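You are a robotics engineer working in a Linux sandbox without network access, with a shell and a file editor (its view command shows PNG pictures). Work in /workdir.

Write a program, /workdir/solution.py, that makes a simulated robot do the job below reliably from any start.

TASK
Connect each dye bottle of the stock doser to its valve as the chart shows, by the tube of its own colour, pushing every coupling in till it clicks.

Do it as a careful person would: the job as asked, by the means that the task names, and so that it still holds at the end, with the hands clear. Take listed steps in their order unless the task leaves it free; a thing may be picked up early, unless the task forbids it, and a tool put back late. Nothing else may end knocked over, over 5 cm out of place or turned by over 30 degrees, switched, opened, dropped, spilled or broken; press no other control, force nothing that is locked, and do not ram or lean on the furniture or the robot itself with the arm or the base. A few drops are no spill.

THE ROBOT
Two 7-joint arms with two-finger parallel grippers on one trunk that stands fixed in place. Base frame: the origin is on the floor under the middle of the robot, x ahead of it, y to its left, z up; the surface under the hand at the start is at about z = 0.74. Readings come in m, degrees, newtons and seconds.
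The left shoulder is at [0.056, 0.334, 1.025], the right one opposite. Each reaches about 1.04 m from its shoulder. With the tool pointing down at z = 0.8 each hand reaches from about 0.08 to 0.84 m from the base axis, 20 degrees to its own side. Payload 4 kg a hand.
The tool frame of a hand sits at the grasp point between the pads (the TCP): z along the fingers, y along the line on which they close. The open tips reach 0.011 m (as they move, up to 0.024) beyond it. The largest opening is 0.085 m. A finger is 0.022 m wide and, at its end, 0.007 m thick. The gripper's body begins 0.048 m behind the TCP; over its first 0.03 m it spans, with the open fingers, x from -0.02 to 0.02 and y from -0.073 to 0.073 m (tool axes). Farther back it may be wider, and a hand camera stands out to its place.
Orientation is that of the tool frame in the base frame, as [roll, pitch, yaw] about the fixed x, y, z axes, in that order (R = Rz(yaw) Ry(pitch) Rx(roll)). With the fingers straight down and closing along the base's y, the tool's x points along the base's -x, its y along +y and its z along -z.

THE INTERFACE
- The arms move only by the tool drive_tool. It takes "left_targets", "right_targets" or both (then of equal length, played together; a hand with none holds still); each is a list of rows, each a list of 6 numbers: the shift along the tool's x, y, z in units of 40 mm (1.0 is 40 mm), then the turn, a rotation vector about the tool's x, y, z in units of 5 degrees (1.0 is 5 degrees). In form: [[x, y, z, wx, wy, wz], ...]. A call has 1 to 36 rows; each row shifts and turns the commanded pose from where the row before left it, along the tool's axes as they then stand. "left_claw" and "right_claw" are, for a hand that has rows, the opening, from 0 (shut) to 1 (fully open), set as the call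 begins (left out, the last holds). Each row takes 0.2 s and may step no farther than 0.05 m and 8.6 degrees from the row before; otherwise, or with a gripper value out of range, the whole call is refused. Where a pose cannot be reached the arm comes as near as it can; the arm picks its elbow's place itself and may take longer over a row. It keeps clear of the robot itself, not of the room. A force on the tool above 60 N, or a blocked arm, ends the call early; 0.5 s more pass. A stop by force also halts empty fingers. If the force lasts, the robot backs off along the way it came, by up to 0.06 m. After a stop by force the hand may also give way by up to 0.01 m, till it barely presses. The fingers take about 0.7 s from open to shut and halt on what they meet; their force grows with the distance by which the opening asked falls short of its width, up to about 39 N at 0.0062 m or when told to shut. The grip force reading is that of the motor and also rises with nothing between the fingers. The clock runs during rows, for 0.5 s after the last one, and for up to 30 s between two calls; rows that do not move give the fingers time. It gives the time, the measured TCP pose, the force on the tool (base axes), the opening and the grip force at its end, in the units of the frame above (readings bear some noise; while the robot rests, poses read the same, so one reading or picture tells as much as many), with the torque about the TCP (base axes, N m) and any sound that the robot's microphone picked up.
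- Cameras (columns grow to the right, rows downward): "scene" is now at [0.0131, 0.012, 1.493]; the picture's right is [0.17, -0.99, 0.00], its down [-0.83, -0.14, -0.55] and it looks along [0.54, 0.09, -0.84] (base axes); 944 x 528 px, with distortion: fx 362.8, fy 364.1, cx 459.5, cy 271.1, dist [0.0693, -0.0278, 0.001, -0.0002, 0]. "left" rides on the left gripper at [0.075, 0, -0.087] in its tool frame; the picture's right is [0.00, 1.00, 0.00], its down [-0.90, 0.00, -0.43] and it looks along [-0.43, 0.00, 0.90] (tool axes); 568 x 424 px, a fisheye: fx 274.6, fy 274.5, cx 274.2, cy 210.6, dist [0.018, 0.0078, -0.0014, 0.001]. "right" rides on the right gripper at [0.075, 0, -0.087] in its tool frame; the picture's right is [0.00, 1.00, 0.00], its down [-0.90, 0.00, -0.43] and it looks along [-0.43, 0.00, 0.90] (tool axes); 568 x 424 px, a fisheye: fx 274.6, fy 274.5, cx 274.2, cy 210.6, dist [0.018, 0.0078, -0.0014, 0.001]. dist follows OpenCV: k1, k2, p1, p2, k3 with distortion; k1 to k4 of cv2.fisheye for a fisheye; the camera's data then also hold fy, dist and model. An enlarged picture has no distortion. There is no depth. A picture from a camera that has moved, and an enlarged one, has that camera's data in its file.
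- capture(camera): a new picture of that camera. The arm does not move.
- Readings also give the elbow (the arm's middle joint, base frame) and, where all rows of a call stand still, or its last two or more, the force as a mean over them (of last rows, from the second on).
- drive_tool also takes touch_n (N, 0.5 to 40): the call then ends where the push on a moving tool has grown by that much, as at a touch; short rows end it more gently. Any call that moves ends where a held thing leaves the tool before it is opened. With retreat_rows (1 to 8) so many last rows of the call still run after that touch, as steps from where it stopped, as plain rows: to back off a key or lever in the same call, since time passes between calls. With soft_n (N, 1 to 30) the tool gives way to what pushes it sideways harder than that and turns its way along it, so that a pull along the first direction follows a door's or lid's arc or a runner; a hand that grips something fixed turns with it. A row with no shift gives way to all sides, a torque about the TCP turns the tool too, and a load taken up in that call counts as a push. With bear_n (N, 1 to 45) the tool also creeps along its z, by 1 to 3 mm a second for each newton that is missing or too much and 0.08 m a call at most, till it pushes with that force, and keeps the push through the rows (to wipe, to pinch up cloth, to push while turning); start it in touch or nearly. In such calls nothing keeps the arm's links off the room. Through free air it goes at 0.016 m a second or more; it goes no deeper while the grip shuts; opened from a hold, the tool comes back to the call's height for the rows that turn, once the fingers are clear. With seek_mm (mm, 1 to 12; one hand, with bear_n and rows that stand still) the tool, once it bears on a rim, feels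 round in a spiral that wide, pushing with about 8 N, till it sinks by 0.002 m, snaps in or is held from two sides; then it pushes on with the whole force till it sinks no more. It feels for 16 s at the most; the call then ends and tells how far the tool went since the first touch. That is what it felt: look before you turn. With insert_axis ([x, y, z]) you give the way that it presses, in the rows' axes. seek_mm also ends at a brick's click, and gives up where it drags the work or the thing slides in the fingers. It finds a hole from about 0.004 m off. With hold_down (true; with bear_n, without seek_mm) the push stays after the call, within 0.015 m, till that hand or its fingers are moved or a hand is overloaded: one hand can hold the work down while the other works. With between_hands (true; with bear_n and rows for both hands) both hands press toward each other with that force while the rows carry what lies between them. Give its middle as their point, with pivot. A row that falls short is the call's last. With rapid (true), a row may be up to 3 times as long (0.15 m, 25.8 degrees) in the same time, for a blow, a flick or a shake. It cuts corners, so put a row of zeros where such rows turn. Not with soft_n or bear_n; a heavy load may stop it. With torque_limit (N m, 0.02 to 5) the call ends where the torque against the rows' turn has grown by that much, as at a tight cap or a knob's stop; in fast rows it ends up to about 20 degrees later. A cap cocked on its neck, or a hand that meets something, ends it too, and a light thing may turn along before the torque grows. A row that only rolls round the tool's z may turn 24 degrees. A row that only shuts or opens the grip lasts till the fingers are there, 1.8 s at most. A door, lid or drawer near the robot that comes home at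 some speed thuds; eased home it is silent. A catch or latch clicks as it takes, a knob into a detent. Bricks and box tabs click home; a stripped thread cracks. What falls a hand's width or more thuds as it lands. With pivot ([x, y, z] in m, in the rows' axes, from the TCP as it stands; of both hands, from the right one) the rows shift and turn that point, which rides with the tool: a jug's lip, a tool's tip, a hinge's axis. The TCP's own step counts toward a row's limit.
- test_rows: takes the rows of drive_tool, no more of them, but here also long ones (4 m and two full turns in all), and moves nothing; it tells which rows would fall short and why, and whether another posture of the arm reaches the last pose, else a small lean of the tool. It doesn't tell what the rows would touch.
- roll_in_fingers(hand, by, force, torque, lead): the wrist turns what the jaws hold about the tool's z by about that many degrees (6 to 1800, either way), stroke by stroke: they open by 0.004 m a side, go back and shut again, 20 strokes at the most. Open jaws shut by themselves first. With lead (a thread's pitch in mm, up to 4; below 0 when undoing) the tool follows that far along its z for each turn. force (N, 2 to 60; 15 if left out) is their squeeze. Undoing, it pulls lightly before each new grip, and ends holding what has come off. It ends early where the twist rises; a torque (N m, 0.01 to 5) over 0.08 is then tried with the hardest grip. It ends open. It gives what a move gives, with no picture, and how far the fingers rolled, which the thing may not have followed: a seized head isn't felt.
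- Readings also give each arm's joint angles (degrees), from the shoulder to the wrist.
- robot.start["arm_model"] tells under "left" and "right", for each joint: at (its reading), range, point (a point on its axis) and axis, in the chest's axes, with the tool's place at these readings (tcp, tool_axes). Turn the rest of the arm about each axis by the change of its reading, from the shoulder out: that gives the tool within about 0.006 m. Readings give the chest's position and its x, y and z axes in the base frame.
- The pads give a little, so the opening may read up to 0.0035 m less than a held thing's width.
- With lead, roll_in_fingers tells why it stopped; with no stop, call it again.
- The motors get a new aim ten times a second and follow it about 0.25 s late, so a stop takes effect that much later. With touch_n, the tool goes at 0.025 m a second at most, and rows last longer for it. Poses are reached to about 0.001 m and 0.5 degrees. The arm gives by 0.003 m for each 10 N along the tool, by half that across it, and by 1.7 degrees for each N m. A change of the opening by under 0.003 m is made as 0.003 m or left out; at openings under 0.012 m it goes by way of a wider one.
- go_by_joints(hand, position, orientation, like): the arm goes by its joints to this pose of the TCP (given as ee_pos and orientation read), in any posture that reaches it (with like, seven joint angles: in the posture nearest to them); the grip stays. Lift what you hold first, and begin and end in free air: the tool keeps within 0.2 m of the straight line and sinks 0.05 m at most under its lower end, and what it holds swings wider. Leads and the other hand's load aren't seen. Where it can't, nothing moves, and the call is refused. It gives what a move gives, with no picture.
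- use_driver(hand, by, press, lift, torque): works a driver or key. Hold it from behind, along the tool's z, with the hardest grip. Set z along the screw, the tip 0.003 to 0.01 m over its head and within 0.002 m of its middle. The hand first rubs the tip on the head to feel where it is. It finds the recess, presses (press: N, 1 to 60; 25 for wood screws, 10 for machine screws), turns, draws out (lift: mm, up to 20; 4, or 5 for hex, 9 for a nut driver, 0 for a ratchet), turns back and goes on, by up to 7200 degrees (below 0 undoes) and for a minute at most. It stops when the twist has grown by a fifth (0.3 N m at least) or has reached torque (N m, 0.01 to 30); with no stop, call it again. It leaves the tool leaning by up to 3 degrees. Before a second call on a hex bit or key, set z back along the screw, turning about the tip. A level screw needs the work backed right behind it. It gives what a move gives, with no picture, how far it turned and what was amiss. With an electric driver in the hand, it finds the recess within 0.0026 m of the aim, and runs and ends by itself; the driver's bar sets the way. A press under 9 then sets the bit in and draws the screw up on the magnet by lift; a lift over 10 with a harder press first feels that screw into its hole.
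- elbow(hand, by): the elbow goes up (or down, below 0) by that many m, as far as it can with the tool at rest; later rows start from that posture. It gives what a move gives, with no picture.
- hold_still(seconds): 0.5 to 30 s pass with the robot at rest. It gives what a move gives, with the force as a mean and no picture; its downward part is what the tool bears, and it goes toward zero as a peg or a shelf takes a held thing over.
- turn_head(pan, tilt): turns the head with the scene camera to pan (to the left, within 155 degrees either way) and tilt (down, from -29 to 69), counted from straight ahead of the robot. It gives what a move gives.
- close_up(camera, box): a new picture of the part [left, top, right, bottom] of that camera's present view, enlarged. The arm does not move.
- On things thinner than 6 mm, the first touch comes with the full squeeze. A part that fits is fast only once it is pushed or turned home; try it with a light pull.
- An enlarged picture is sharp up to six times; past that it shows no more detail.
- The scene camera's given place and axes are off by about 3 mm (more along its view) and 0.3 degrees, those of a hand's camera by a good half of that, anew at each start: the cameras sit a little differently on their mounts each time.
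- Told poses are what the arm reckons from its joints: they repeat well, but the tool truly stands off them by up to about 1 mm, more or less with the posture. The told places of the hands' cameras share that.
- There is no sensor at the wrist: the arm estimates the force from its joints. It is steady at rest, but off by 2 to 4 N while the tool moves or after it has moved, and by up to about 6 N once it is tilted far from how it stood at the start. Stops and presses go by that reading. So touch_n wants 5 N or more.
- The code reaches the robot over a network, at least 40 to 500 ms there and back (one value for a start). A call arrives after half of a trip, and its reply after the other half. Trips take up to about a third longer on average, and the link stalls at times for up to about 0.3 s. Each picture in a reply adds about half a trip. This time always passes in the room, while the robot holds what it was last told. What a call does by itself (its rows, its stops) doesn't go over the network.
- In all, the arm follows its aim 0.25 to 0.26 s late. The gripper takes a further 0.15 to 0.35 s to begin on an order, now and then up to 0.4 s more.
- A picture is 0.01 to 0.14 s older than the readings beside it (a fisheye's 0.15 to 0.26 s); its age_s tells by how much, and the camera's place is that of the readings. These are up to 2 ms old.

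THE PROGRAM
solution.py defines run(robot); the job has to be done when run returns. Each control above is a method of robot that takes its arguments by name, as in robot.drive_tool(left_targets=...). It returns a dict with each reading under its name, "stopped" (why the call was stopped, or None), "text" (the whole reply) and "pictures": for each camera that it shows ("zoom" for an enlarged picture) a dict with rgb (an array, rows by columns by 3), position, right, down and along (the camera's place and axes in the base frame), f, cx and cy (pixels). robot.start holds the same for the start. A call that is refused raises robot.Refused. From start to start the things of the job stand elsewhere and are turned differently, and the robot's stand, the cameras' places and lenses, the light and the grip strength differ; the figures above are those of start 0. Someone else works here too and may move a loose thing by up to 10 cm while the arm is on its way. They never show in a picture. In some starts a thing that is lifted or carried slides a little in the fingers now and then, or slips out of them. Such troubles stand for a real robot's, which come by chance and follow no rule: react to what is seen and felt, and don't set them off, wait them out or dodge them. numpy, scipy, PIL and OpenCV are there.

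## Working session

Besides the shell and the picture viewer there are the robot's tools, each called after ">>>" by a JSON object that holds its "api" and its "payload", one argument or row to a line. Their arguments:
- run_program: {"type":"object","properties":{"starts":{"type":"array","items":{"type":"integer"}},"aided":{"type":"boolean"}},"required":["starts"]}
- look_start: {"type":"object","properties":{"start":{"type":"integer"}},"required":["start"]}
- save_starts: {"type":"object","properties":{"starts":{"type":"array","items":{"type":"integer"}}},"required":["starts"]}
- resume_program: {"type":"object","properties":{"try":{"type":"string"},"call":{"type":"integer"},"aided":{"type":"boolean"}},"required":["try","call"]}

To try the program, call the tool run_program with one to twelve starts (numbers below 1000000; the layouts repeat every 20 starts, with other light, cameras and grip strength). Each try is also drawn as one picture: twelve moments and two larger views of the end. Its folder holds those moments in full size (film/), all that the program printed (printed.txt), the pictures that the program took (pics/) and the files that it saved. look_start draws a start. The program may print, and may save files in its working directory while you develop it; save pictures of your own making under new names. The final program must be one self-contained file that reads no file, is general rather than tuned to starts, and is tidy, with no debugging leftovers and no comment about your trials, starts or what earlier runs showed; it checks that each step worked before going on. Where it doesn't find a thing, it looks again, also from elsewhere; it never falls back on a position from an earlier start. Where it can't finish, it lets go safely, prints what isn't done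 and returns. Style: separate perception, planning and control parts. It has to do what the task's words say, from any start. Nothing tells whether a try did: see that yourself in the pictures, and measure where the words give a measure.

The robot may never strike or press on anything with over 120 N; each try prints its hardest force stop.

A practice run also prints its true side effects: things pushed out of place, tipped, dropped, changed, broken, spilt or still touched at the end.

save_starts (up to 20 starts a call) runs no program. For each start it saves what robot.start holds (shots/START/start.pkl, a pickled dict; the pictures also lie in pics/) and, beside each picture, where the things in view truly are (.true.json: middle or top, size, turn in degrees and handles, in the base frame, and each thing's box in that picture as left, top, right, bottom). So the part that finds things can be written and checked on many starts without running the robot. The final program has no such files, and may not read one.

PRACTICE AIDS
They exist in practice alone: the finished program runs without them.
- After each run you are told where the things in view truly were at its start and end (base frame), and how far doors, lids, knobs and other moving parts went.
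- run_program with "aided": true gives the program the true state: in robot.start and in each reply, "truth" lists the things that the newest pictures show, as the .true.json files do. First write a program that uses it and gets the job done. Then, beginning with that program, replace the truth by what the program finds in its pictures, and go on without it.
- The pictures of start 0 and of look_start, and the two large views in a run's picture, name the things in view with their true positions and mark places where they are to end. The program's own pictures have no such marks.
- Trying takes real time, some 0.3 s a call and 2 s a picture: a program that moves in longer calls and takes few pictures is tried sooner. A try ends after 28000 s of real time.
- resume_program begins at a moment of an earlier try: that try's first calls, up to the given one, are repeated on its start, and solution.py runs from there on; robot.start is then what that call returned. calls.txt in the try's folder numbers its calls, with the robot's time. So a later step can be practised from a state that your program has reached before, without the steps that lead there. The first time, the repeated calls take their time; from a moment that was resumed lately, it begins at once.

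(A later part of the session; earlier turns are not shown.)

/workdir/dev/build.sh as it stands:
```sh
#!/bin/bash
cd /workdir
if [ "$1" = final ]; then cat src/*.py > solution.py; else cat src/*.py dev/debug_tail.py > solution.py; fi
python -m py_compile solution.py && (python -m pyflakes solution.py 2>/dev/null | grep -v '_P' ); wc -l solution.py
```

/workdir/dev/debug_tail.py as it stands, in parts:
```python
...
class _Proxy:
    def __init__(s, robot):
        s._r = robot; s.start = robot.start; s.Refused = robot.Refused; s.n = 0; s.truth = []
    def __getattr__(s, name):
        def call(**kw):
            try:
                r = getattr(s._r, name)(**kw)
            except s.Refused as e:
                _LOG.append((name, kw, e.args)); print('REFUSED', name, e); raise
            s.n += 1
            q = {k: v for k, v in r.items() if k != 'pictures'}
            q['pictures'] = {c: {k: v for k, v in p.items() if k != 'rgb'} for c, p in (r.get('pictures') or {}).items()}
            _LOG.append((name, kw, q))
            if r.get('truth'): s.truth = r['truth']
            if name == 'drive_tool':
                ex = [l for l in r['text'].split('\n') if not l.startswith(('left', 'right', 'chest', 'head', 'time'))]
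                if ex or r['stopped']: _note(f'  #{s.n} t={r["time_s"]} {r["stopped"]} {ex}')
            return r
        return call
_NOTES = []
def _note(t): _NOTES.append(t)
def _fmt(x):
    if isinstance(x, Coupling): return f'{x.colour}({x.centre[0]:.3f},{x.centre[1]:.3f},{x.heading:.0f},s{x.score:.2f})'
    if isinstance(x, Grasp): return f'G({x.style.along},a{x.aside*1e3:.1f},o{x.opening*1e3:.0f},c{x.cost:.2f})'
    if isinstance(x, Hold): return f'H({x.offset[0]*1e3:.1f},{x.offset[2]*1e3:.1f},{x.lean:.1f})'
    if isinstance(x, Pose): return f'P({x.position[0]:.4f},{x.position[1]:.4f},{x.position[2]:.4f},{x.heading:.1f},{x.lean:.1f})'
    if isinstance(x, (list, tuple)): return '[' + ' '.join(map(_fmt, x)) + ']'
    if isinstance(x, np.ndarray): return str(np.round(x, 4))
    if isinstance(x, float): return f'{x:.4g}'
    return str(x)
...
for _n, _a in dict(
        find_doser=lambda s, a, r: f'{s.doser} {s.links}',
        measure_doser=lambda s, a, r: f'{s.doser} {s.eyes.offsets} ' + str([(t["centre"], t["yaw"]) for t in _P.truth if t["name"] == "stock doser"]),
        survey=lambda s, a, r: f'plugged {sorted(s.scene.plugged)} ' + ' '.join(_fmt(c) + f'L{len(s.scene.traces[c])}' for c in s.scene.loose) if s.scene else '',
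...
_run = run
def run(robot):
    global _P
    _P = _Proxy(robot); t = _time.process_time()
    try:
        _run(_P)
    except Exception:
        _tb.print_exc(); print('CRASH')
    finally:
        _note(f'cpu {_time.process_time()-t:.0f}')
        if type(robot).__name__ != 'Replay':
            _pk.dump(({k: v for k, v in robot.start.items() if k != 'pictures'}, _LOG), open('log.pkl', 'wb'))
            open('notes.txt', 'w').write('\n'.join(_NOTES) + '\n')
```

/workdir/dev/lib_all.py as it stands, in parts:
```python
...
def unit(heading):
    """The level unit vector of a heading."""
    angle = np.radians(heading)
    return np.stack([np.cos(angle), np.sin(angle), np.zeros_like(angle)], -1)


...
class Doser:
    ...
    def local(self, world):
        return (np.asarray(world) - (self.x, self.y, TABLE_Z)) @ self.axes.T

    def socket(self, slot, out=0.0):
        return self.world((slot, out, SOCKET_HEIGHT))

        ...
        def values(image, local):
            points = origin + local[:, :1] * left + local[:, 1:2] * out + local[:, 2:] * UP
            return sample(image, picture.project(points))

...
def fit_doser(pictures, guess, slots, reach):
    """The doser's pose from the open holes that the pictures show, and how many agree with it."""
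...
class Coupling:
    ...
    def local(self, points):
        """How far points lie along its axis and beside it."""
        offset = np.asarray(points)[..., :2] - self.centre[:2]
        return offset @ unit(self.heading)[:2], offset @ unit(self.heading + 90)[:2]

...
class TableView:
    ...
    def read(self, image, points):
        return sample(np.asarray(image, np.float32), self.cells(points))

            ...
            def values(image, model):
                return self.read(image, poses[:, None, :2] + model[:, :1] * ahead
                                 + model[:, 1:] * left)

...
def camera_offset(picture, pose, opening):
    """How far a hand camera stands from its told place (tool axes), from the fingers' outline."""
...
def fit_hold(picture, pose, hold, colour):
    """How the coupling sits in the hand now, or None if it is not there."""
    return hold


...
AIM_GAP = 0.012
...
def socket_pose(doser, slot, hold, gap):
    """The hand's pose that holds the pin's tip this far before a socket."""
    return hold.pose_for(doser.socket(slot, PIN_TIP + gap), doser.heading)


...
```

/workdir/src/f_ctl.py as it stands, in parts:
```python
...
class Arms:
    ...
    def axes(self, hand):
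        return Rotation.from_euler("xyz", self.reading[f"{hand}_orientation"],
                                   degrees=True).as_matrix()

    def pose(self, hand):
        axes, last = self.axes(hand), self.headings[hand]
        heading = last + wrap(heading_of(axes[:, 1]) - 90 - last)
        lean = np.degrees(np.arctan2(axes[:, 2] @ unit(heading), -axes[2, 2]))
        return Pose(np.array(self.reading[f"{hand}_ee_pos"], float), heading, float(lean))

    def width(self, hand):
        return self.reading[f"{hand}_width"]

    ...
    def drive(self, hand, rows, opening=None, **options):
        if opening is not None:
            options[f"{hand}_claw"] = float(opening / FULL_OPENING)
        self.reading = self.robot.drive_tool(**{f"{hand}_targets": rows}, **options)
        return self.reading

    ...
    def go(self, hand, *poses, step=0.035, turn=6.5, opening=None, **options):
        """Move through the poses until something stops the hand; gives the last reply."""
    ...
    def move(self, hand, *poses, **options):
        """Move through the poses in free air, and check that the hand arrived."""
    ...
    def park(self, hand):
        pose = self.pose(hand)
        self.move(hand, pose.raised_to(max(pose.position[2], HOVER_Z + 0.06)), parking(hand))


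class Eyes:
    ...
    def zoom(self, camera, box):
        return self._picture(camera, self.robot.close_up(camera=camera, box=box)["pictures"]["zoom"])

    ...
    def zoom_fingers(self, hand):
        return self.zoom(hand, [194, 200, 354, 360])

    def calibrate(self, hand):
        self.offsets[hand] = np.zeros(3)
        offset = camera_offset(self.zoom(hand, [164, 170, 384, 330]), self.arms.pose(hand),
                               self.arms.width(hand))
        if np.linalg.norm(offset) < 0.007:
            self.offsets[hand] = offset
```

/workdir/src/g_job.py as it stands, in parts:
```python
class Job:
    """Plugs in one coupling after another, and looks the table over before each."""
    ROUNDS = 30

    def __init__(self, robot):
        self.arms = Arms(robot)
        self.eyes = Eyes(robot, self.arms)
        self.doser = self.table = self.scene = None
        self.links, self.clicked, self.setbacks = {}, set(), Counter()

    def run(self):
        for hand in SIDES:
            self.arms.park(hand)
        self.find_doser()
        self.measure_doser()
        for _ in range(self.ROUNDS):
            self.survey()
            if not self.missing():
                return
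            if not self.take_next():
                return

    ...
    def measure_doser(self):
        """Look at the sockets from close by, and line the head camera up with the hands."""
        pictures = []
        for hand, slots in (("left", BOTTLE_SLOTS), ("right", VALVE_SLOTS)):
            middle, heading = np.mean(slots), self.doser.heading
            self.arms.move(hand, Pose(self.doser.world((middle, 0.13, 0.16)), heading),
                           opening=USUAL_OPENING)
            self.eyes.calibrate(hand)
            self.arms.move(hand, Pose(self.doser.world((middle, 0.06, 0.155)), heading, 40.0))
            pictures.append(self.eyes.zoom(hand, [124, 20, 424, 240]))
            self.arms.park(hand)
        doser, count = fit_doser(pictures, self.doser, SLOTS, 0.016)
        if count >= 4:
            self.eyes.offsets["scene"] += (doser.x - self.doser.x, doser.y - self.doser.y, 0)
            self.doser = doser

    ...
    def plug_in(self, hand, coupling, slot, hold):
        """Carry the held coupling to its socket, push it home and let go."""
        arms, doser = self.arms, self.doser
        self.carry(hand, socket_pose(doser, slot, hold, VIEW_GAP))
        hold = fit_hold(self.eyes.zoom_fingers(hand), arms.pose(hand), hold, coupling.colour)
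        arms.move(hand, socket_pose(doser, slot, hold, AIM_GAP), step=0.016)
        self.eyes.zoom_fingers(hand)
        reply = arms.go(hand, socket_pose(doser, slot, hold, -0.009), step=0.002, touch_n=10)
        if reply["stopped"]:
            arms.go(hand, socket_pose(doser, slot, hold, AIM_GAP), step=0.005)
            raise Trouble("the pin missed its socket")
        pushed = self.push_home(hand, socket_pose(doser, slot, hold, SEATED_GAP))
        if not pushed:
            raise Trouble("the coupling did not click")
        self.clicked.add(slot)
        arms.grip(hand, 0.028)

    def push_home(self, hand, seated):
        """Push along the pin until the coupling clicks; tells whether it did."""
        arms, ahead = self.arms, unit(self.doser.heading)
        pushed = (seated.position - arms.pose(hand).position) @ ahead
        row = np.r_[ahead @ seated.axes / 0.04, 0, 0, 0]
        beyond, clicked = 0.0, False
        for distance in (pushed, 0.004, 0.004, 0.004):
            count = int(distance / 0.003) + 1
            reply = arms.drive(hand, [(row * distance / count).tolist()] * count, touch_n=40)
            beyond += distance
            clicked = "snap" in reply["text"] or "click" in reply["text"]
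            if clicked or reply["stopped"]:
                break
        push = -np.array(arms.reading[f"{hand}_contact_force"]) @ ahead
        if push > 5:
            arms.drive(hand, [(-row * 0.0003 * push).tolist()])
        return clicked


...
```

View /workdir/view/t.png

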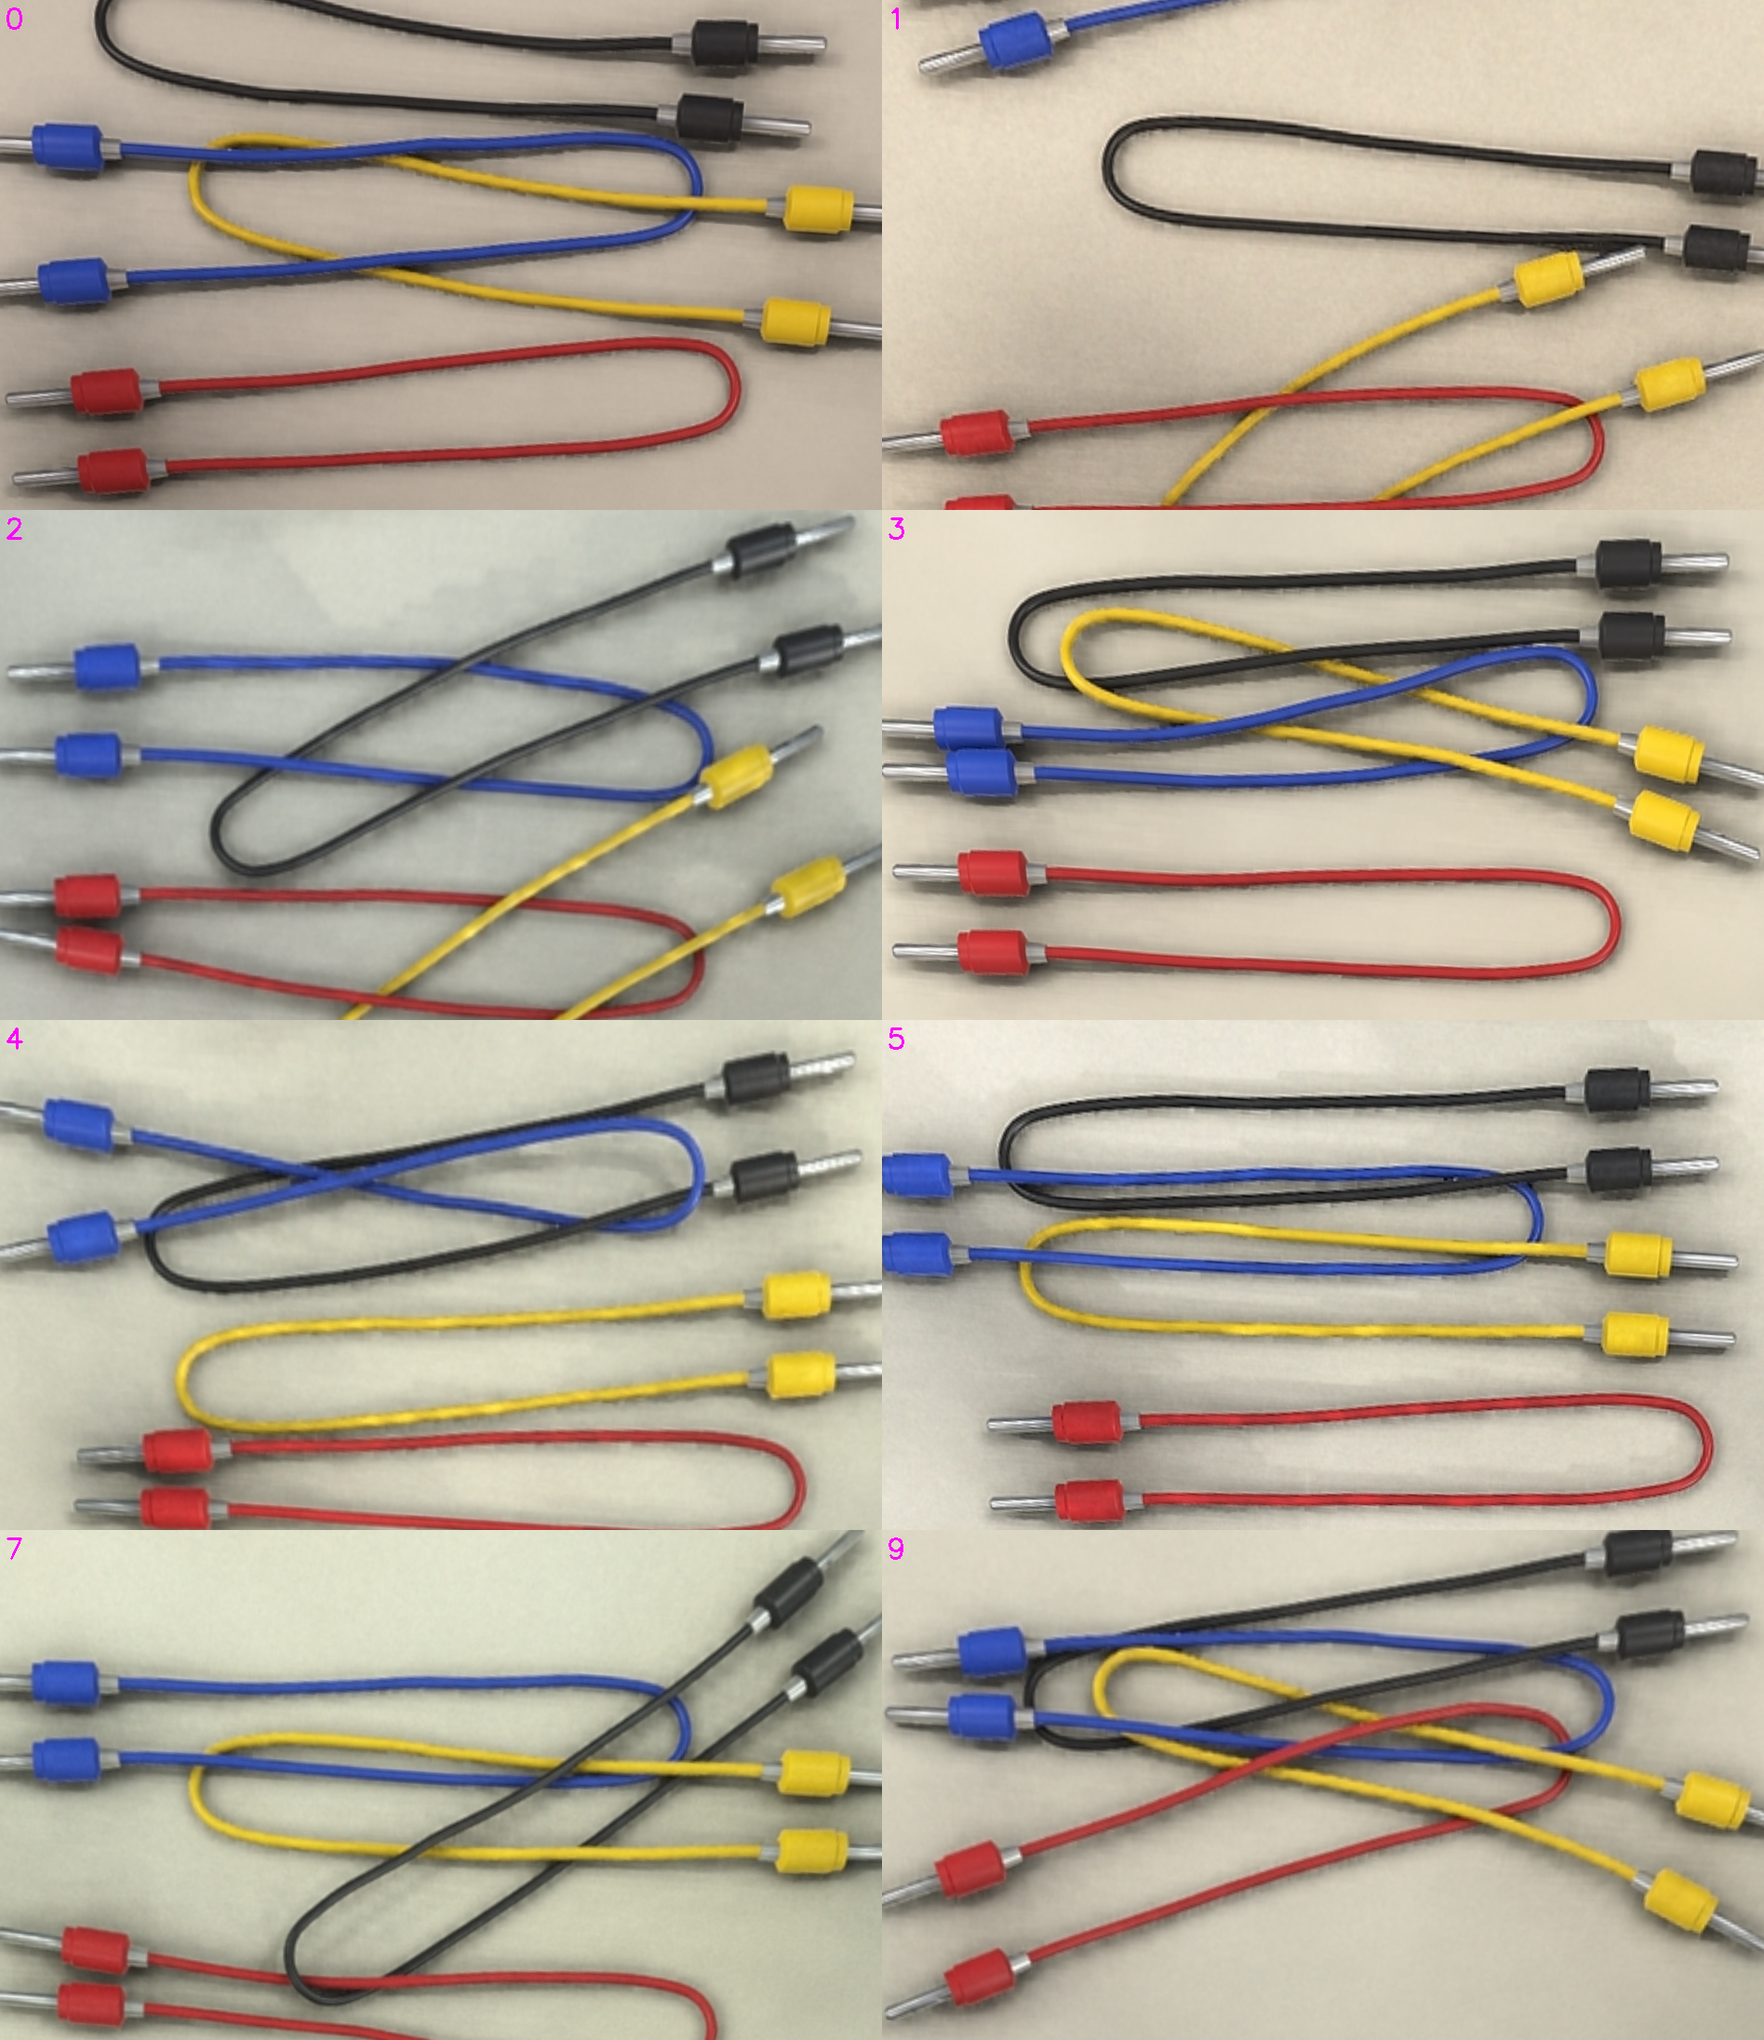

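```bash
cd /workdir && python - <<'EOF'
p='/workdir/src/g_job.py'; s=open(p).read()
old=s[s.index('            self.eyes.calibrate(hand)\n'):s.index('            self.arms.park(hand)\n        doser, count')]
s=s.replace(old,'            pictures.append(self.eyes.calibrate(hand))\n')
s=s.replace('''        if count >= 4:
            self.eyes.offsets''','''        if count >= 2:
            self.eyes.offsets''')
old=s[s.index('        hold = fit_hold('):s.index('        reply = arms.go(hand, socket_pose(doser, slot, hold, -0.009)')]
s=s.replace(old,'''        picture = self.eyes.zoom_fingers(hand)
        hold = self.check_hold(hand, picture, hold, coupling.colour)
        doser, _ = fit_doser([picture], doser, [slot], 0.008)
        arms.move(hand, socket_pose(doser, slot, hold, AIM_GAP), step=0.016)
        self.aim(hand, slot, doser)
''')
old=s[s.index('    def push_home'):s.index('def run(robot)')]
s=s.replace(old,'''    def check_hold(self, hand, picture, hold, colour):
        return fit_hold(picture, self.arms.pose(hand), hold, colour)

    def aim(self, hand, slot, doser):
        again, count = fit_doser([self.eyes.zoom_fingers(hand)], doser, [slot], 0.008)
        return (self.doser.local(doser.socket(slot)) - self.doser.local(self.doser.socket(slot)),
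                self.doser.local(again.socket(slot)) - self.doser.local(self.doser.socket(slot)), count)

    def push_home(self, hand, seated):
        """Push along the pin until the coupling clicks; tells whether it did."""
        arms, ahead = self.arms, unit(self.doser.heading)
        row = np.r_[ahead @ seated.axes / 0.04, 0, 0, 0]
        clicked = False
        for _ in range(16):
            reply = arms.drive(hand, [(row * 0.003).tolist()])
            push = -np.array(reply[f"{hand}_contact_force"]) @ ahead
            _note(f'    push {np.round((arms.pose(hand).position - seated.position) @ self.doser.axes.T * 1e3, 1)} lean {arms.pose(hand).lean:.1f} F {np.round(self.doser.axes @ reply[f"{hand}_contact_force"], 1)} M {reply[f"{hand}_moment"]} w {arms.width(hand)}')
            clicked = "snap" in reply["text"] or "click" in reply["text"]
            if clicked or reply["stopped"] or push > 48:
                break
        if push > 5:
            arms.drive(hand, [(-row * 0.0003 * push).tolist()])
        return clicked


''')
s=s.replace('ROUNDS = 30','ROUNDS = 2')
open(p,'w').write(s)
p='/workdir/src/f_ctl.py'; s=open(p).read()
old=s[s.index('    def calibrate'):]
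s=s.replace(old,'''    def calibrate(self, hand):
        """Correct a hand's camera by its own fingers; gives the picture, corrected."""
        picture = self.zoom(hand, [164, 170, 384, 330])
        offset = camera_offset(picture, self.arms.pose(hand), self.arms.width(hand))
        if np.linalg.norm(offset) < 0.007:
            self.offsets[hand] += offset
            picture.position += self.arms.axes(hand) @ offset
        return picture


''')
open(p,'w').write(s)
p='/workdir/dev/debug_tail.py'; s=open(p).read()
s=s.replace("""            if r.get('truth'): s.truth = r['truth']
""","""            if r.get('truth'):
                s.truth = r['truth']
                for t in s.truth:
                    if t['name'] == 'stock doser' and (t['centre'], t['yaw']) != getattr(s, '_d', None):
                        s._d = t['centre'], t['yaw']; _note(f'  #{s.n} doser truth {s._d}')
""").replace("s.truth = []","s.truth = []; s._d = None")
s=s.replace("    if isinstance(x, np.ndarray)","    if isinstance(x, Picture): return 'pic'\n    if isinstance(x, Doser): return f'D({x.x:.4f},{x.y:.4f},{x.heading:.2f})'\n    if isinstance(x, np.ndarray)")
s=s.replace("f'{s.doser} {s.links}'","_fmt(s.doser)").replace("f'{s.doser} {s.eyes.offsets} '","_fmt(s.doser) + _fmt(list(s.eyes.offsets.values()))")
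open(p,'w').write(s)
EOF
dev/build.sh
```

```text
1294 solution.py
```

>>> {"api": "run_program", "payload": {
  "starts": [0,3,5,6,7,8],
  "aided": true
}}

```text
start 0: the program ran to its end; ended at 112 s after 76 calls; force stops 0; side effects: none; picture: runs/012_start0/film.png
truly, at the start (base frame, m): red dosing tube middle [0.332, 0.046, 0.743]; red coupling middle [0.301, 0.202, 0.748], turned 80.0 degrees; red coupling middle [0.335, 0.205, 0.748], turned 77.0 degrees; yellow dosing tube middle [0.409, 0.043, 0.744]; yellow coupling middle [0.414, -0.119, 0.748], turned 45.0 degrees; yellow coupling middle [0.365, -0.109, 0.748], turned -22.0 degrees; blue dosing tube middle [0.418, 0.063, 0.746]; blue coupling middle [0.382, 0.219, 0.748], turned -25.0 degrees; blue coupling middle [0.44, 0.222, 0.748], turned -29.0 degrees; black dosing tube middle [0.483, 0.082, 0.743]; black coupling middle [0.485, -0.078, 0.748], turned -17.0 degrees; black coupling middle [0.451, -0.072, 0.748], turned -136.0 degrees; stock doser middle [0.666, -0.004, 0.812], turned -96.0 degrees
truly, at the end (base frame, m): red dosing tube middle [0.326, 0.045, 0.743]; red coupling middle [0.301, 0.202, 0.748], turned 12.0 degrees; red coupling middle [0.318, 0.201, 0.748], turned 164.0 degrees; yellow dosing tube middle [0.44, 0.022, 0.744]; yellow coupling middle [0.418, -0.131, 0.748], turned 75.0 degrees; yellow coupling middle [0.359, -0.122, 0.749], turned 162.0 degrees; blue dosing tube middle [0.482, -0.06, 0.747]; blue coupling middle [0.348, 0.044, 0.75], turned -115.0 degrees; blue coupling middle [0.378, 0.03, 0.748], turned -132.0 degrees; black dosing tube middle [0.447, -0.008, 0.761]; black coupling middle [0.608, 0.057, 0.773], turned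 81.0 degrees; black coupling middle [0.59, -0.109, 0.773], turned -109.0 degrees
Not done: the red tube at its bottle, the red tube at its valve, the yellow tube at its bottle, the yellow tube at its valve, the blue tube at its bottle, the blue tube at its valve.

start 3: the program ran to its end; ended at 90 s after 56 calls; force stops 0; side effects: none; picture: runs/012_start3/film.png
truly, at the start (base frame, m): red dosing tube middle [0.433, 0.063, 0.743]; red coupling middle [0.416, 0.221, 0.748], turned 67.0 degrees; red coupling middle [0.45, 0.221, 0.748], turned 60.0 degrees; yellow dosing tube middle [0.525, 0.064, 0.745]; yellow coupling middle [0.5, -0.09, 0.748], turned 163.0 degrees; yellow coupling middle [0.47, -0.088, 0.748], turned 130.0 degrees; blue dosing tube middle [0.513, 0.072, 0.745]; blue coupling middle [0.493, 0.226, 0.748], turned 2.0 degrees; blue coupling middle [0.512, 0.231, 0.748], turned -7.0 degrees; black dosing tube middle [0.562, 0.085, 0.744]; black coupling middle [0.585, -0.072, 0.748], turned -107.0 degrees; black coupling middle [0.554, -0.074, 0.748], turned 126.0 degrees; stock doser middle [0.753, -0.055, 0.812], turned -95.0 degrees
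truly, at the end (base frame, m): red dosing tube middle [0.433, 0.063, 0.743]; red coupling middle [0.416, 0.221, 0.748], turned 67.0 degrees; red coupling middle [0.45, 0.221, 0.748], turned 60.0 degrees; yellow dosing tube middle [0.526, 0.063, 0.745]; yellow coupling middle [0.5, -0.09, 0.748], turned 164.0 degrees; yellow coupling middle [0.471, -0.088, 0.748], turned 148.0 degrees; blue dosing tube middle [0.513, 0.072, 0.745]; blue coupling middle [0.492, 0.226, 0.748], turned 2.0 degrees; blue coupling middle [0.509, 0.232, 0.748], turned -3.0 degrees; black dosing tube middle [0.574, 0.106, 0.75]; black coupling middle [0.695, 0.004, 0.773], turned -72.0 degrees; black coupling middle [0.559, -0.045, 0.748], turned 12.0 degrees
Not done: the red tube at its bottle, the red tube at its valve, the yellow tube at its bottle, the yellow tube at its valve, the blue tube at its bottle, the blue tube at its valve, the black tube at its valve.

start 5: the program ran to its end; ended at 130 s after 69 calls; force stops 0; side effects: none; picture: runs/012_start5/film.png
truly, at the start (base frame, m): red dosing tube middle [0.272, 0.039, 0.743]; red coupling middle [0.249, 0.196, 0.748], turned 79.0 degrees; red coupling middle [0.283, 0.198, 0.748], turned 73.0 degrees; yellow dosing tube middle [0.346, 0.097, 0.743]; yellow coupling middle [0.355, -0.061, 0.748], turned 109.0 degrees; yellow coupling middle [0.321, -0.06, 0.748], turned -100.0 degrees; blue dosing tube middle [0.373, 0.113, 0.743]; blue coupling middle [0.356, 0.271, 0.748], turned -122.0 degrees; blue coupling middle [0.39, 0.271, 0.748], turned 65.0 degrees; black dosing tube middle [0.404, 0.105, 0.743]; black coupling middle [0.427, -0.052, 0.748], turned -56.0 degrees; black coupling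 middle [0.393, -0.053, 0.748], turned 26.0 degrees; stock doser middle [0.564, 0.069, 0.812], turned -92.0 degrees
truly, at the end (base frame, m): red dosing tube middle [0.272, 0.039, 0.743]; red coupling middle [0.249, 0.196, 0.748], turned 79.0 degrees; red coupling middle [0.283, 0.198, 0.748], turned 73.0 degrees; yellow dosing tube middle [0.354, 0.098, 0.744]; yellow coupling middle [0.394, -0.057, 0.748], turned 39.0 degrees; yellow coupling middle [0.321, -0.063, 0.749], turned -66.0 degrees; blue dosing tube middle [0.4, 0.019, 0.756]; blue coupling middle [0.505, 0.178, 0.773], turned -94.0 degrees; blue coupling middle [0.493, -0.137, 0.773], turned 87.0 degrees; black dosing tube middle [0.408, 0.106, 0.743]; black coupling middle [0.429, -0.052, 0.748], turned -31.0 degrees; black coupling middle [0.413, -0.051, 0.748], turned -178.0 degrees
Not done: the red tube at its bottle, the red tube at its valve, the yellow tube at its bottle, the yellow tube at its valve, the black tube at its bottle, the black tube at its valve.

start 6: the program ran to its end; ended at 116 s after 74 calls; force stops 0; side effects: none; picture: runs/012_start6/film.png
truly, at the start (base frame, m): red dosing tube middle [0.32, -0.035, 0.745]; red coupling middle [0.303, 0.129, 0.748], turned -162.0 degrees; red coupling middle [0.353, 0.115, 0.748], turned 180.0 degrees; yellow dosing tube middle [0.314, -0.049, 0.745]; yellow coupling middle [0.389, -0.189, 0.748], turned 100.0 degrees; yellow coupling middle [0.35, -0.204, 0.748], turned 134.0 degrees; blue dosing tube middle [0.423, -0.037, 0.743]; blue coupling middle [0.406, 0.121, 0.748], turned 128.0 degrees; blue coupling middle [0.44, 0.121, 0.748], turned 64.0 degrees; black dosing tube middle [0.47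, -0.031, 0.743]; black coupling middle [0.494, -0.188, 0.748], turned -48.0 degrees; black coupling middle [0.46, -0.189, 0.748], turned -120.0 degrees; stock doser middle [0.654, -0.104, 0.812], turned -90.0 degrees
truly, at the end (base frame, m): red dosing tube middle [0.32, -0.035, 0.745]; red coupling middle [0.303, 0.129, 0.748], turned -162.0 degrees; red coupling middle [0.353, 0.115, 0.748], turned 180.0 degrees; yellow dosing tube middle [0.314, -0.049, 0.745]; yellow coupling middle [0.389, -0.189, 0.748], turned 100.0 degrees; yellow coupling middle [0.35, -0.204, 0.748], turned 134.0 degrees; blue dosing tube middle [0.494, -0.161, 0.757]; blue coupling middle [0.592, 0.002, 0.773], turned 90.0 degrees; blue coupling middle [0.588, -0.313, 0.773], turned 86.0 degrees; black dosing tube middle [0.475, -0.002, 0.743]; black coupling middle [0.522, -0.16, 0.748], turned -163.0 degrees; black coupling middle [0.502, -0.148, 0.749], turned -150.0 degrees
Not done: the red tube at its bottle, the red tube at its valve, the yellow tube at its bottle, the yellow tube at its valve, the black tube at its bottle, the black tube at its valve.

start 7: the program ran to its end; ended at 102 s after 68 calls; force stops 0; side effects: none; picture: runs/012_start7/film.png
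truly, at the start (base frame, m): red dosing tube middle [0.251, -0.048, 0.745]; red coupling middle [0.253, 0.11, 0.748], turned 10.0 degrees; red coupling middle [0.277, 0.108, 0.748], turned -39.0 degrees; yellow dosing tube middle [0.341, -0.062, 0.745]; yellow coupling middle [0.351, -0.22, 0.748], turned 62.0 degrees; yellow coupling middle [0.319, -0.219, 0.748], turned 61.0 degrees; blue dosing tube middle [0.373, -0.036, 0.744]; blue coupling middle [0.357, 0.121, 0.748], turned -127.0 degrees; blue coupling middle [0.39, 0.122, 0.748], turned 111.0 degrees; black dosing tube middle [0.328, -0.088, 0.748]; black coupling middle [0.436, -0.206, 0.748], turned 44.0 degrees; black coupling middle [0.406, -0.224, 0.748], turned 37.0 degrees; stock doser middle [0.578, -0.123, 0.812], turned -96.0 degrees
truly, at the end (base frame, m): red dosing tube middle [0.252, -0.048, 0.745]; red coupling middle [0.253, 0.11, 0.748], turned 11.0 degrees; red coupling middle [0.277, 0.108, 0.748], turned -66.0 degrees; yellow dosing tube middle [0.343, -0.064, 0.745]; yellow coupling middle [0.357, -0.224, 0.748], turned 119.0 degrees; yellow coupling middle [0.318, -0.22, 0.748], turned 44.0 degrees; blue dosing tube middle [0.414, -0.155, 0.757]; blue coupling middle [0.527, -0.011, 0.773], turned 85.0 degrees; blue coupling middle [0.493, -0.323, 0.773], turned -102.0 degrees; black dosing tube middle [0.326, -0.093, 0.754]; black coupling middle [0.407, -0.226, 0.748], turned 37.0 degrees; black coupling middle [0.393, -0.236, 0.749], turned 35.0 degrees
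Not done: the red tube at its bottle, the red tube at its valve, the yellow tube at its bottle, the yellow tube at its valve, the black tube at its bottle, the black tube at its valve.

start 8: the program ran to its end; ended at 127 s after 70 calls; force stops 0; side effects: none; picture: runs/012_start8/film.png
truly, at the start (base frame, m): red dosing tube middle [0.334, 0.069, 0.745]; red coupling middle [0.324, 0.227, 0.748], turned 179.0 degrees; red coupling middle [0.351, 0.226, 0.748], turned 177.0 degrees; yellow dosing tube middle [0.288, 0.04, 0.742]; yellow coupling middle [0.378, -0.089, 0.748], turned 34.0 degrees; yellow coupling middle [0.345, -0.111, 0.748], turned 26.0 degrees; blue dosing tube middle [0.423, 0.063, 0.743]; blue coupling middle [0.406, 0.221, 0.748], turned 128.0 degrees; blue coupling middle [0.44, 0.221, 0.748], turned 64.0 degrees; black dosing tube middle [0.487, 0.05, 0.743]; black coupling middle [0.477, -0.109, 0.748], turned -61.0 degrees; black coupling middle [0.443, -0.103, 0.748], turned -132.0 degrees; stock doser middle [0.658, -0.056, 0.812], turned -75.0 degrees
truly, at the end (base frame, m): red dosing tube middle [0.337, 0.069, 0.745]; red coupling middle [0.323, 0.227, 0.749], turned 178.0 degrees; red coupling middle [0.35, 0.226, 0.749], turned 176.0 degrees; yellow dosing tube middle [0.294, 0.036, 0.743]; yellow coupling middle [0.396, -0.092, 0.748], turned 42.0 degrees; yellow coupling middle [0.342, -0.113, 0.749], turned 25.0 degrees; blue dosing tube middle [0.504, -0.166, 0.751]; blue coupling middle [0.434, 0.036, 0.749], turned 7.0 degrees; blue coupling middle [0.65, -0.275, 0.773], turned 103.0 degrees; black dosing tube middle [0.476, -0.178, 0.747]; black coupling middle [0.596, -0.28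, 0.749], turned -105.0 degrees; black coupling middle [0.626, -0.182, 0.773], turned 101.0 degrees
Not done: the red tube at its bottle, the red tube at its valve, the yellow tube at its bottle, the yellow tube at its valve, the blue tube at its bottle, the black tube at its bottle.
```

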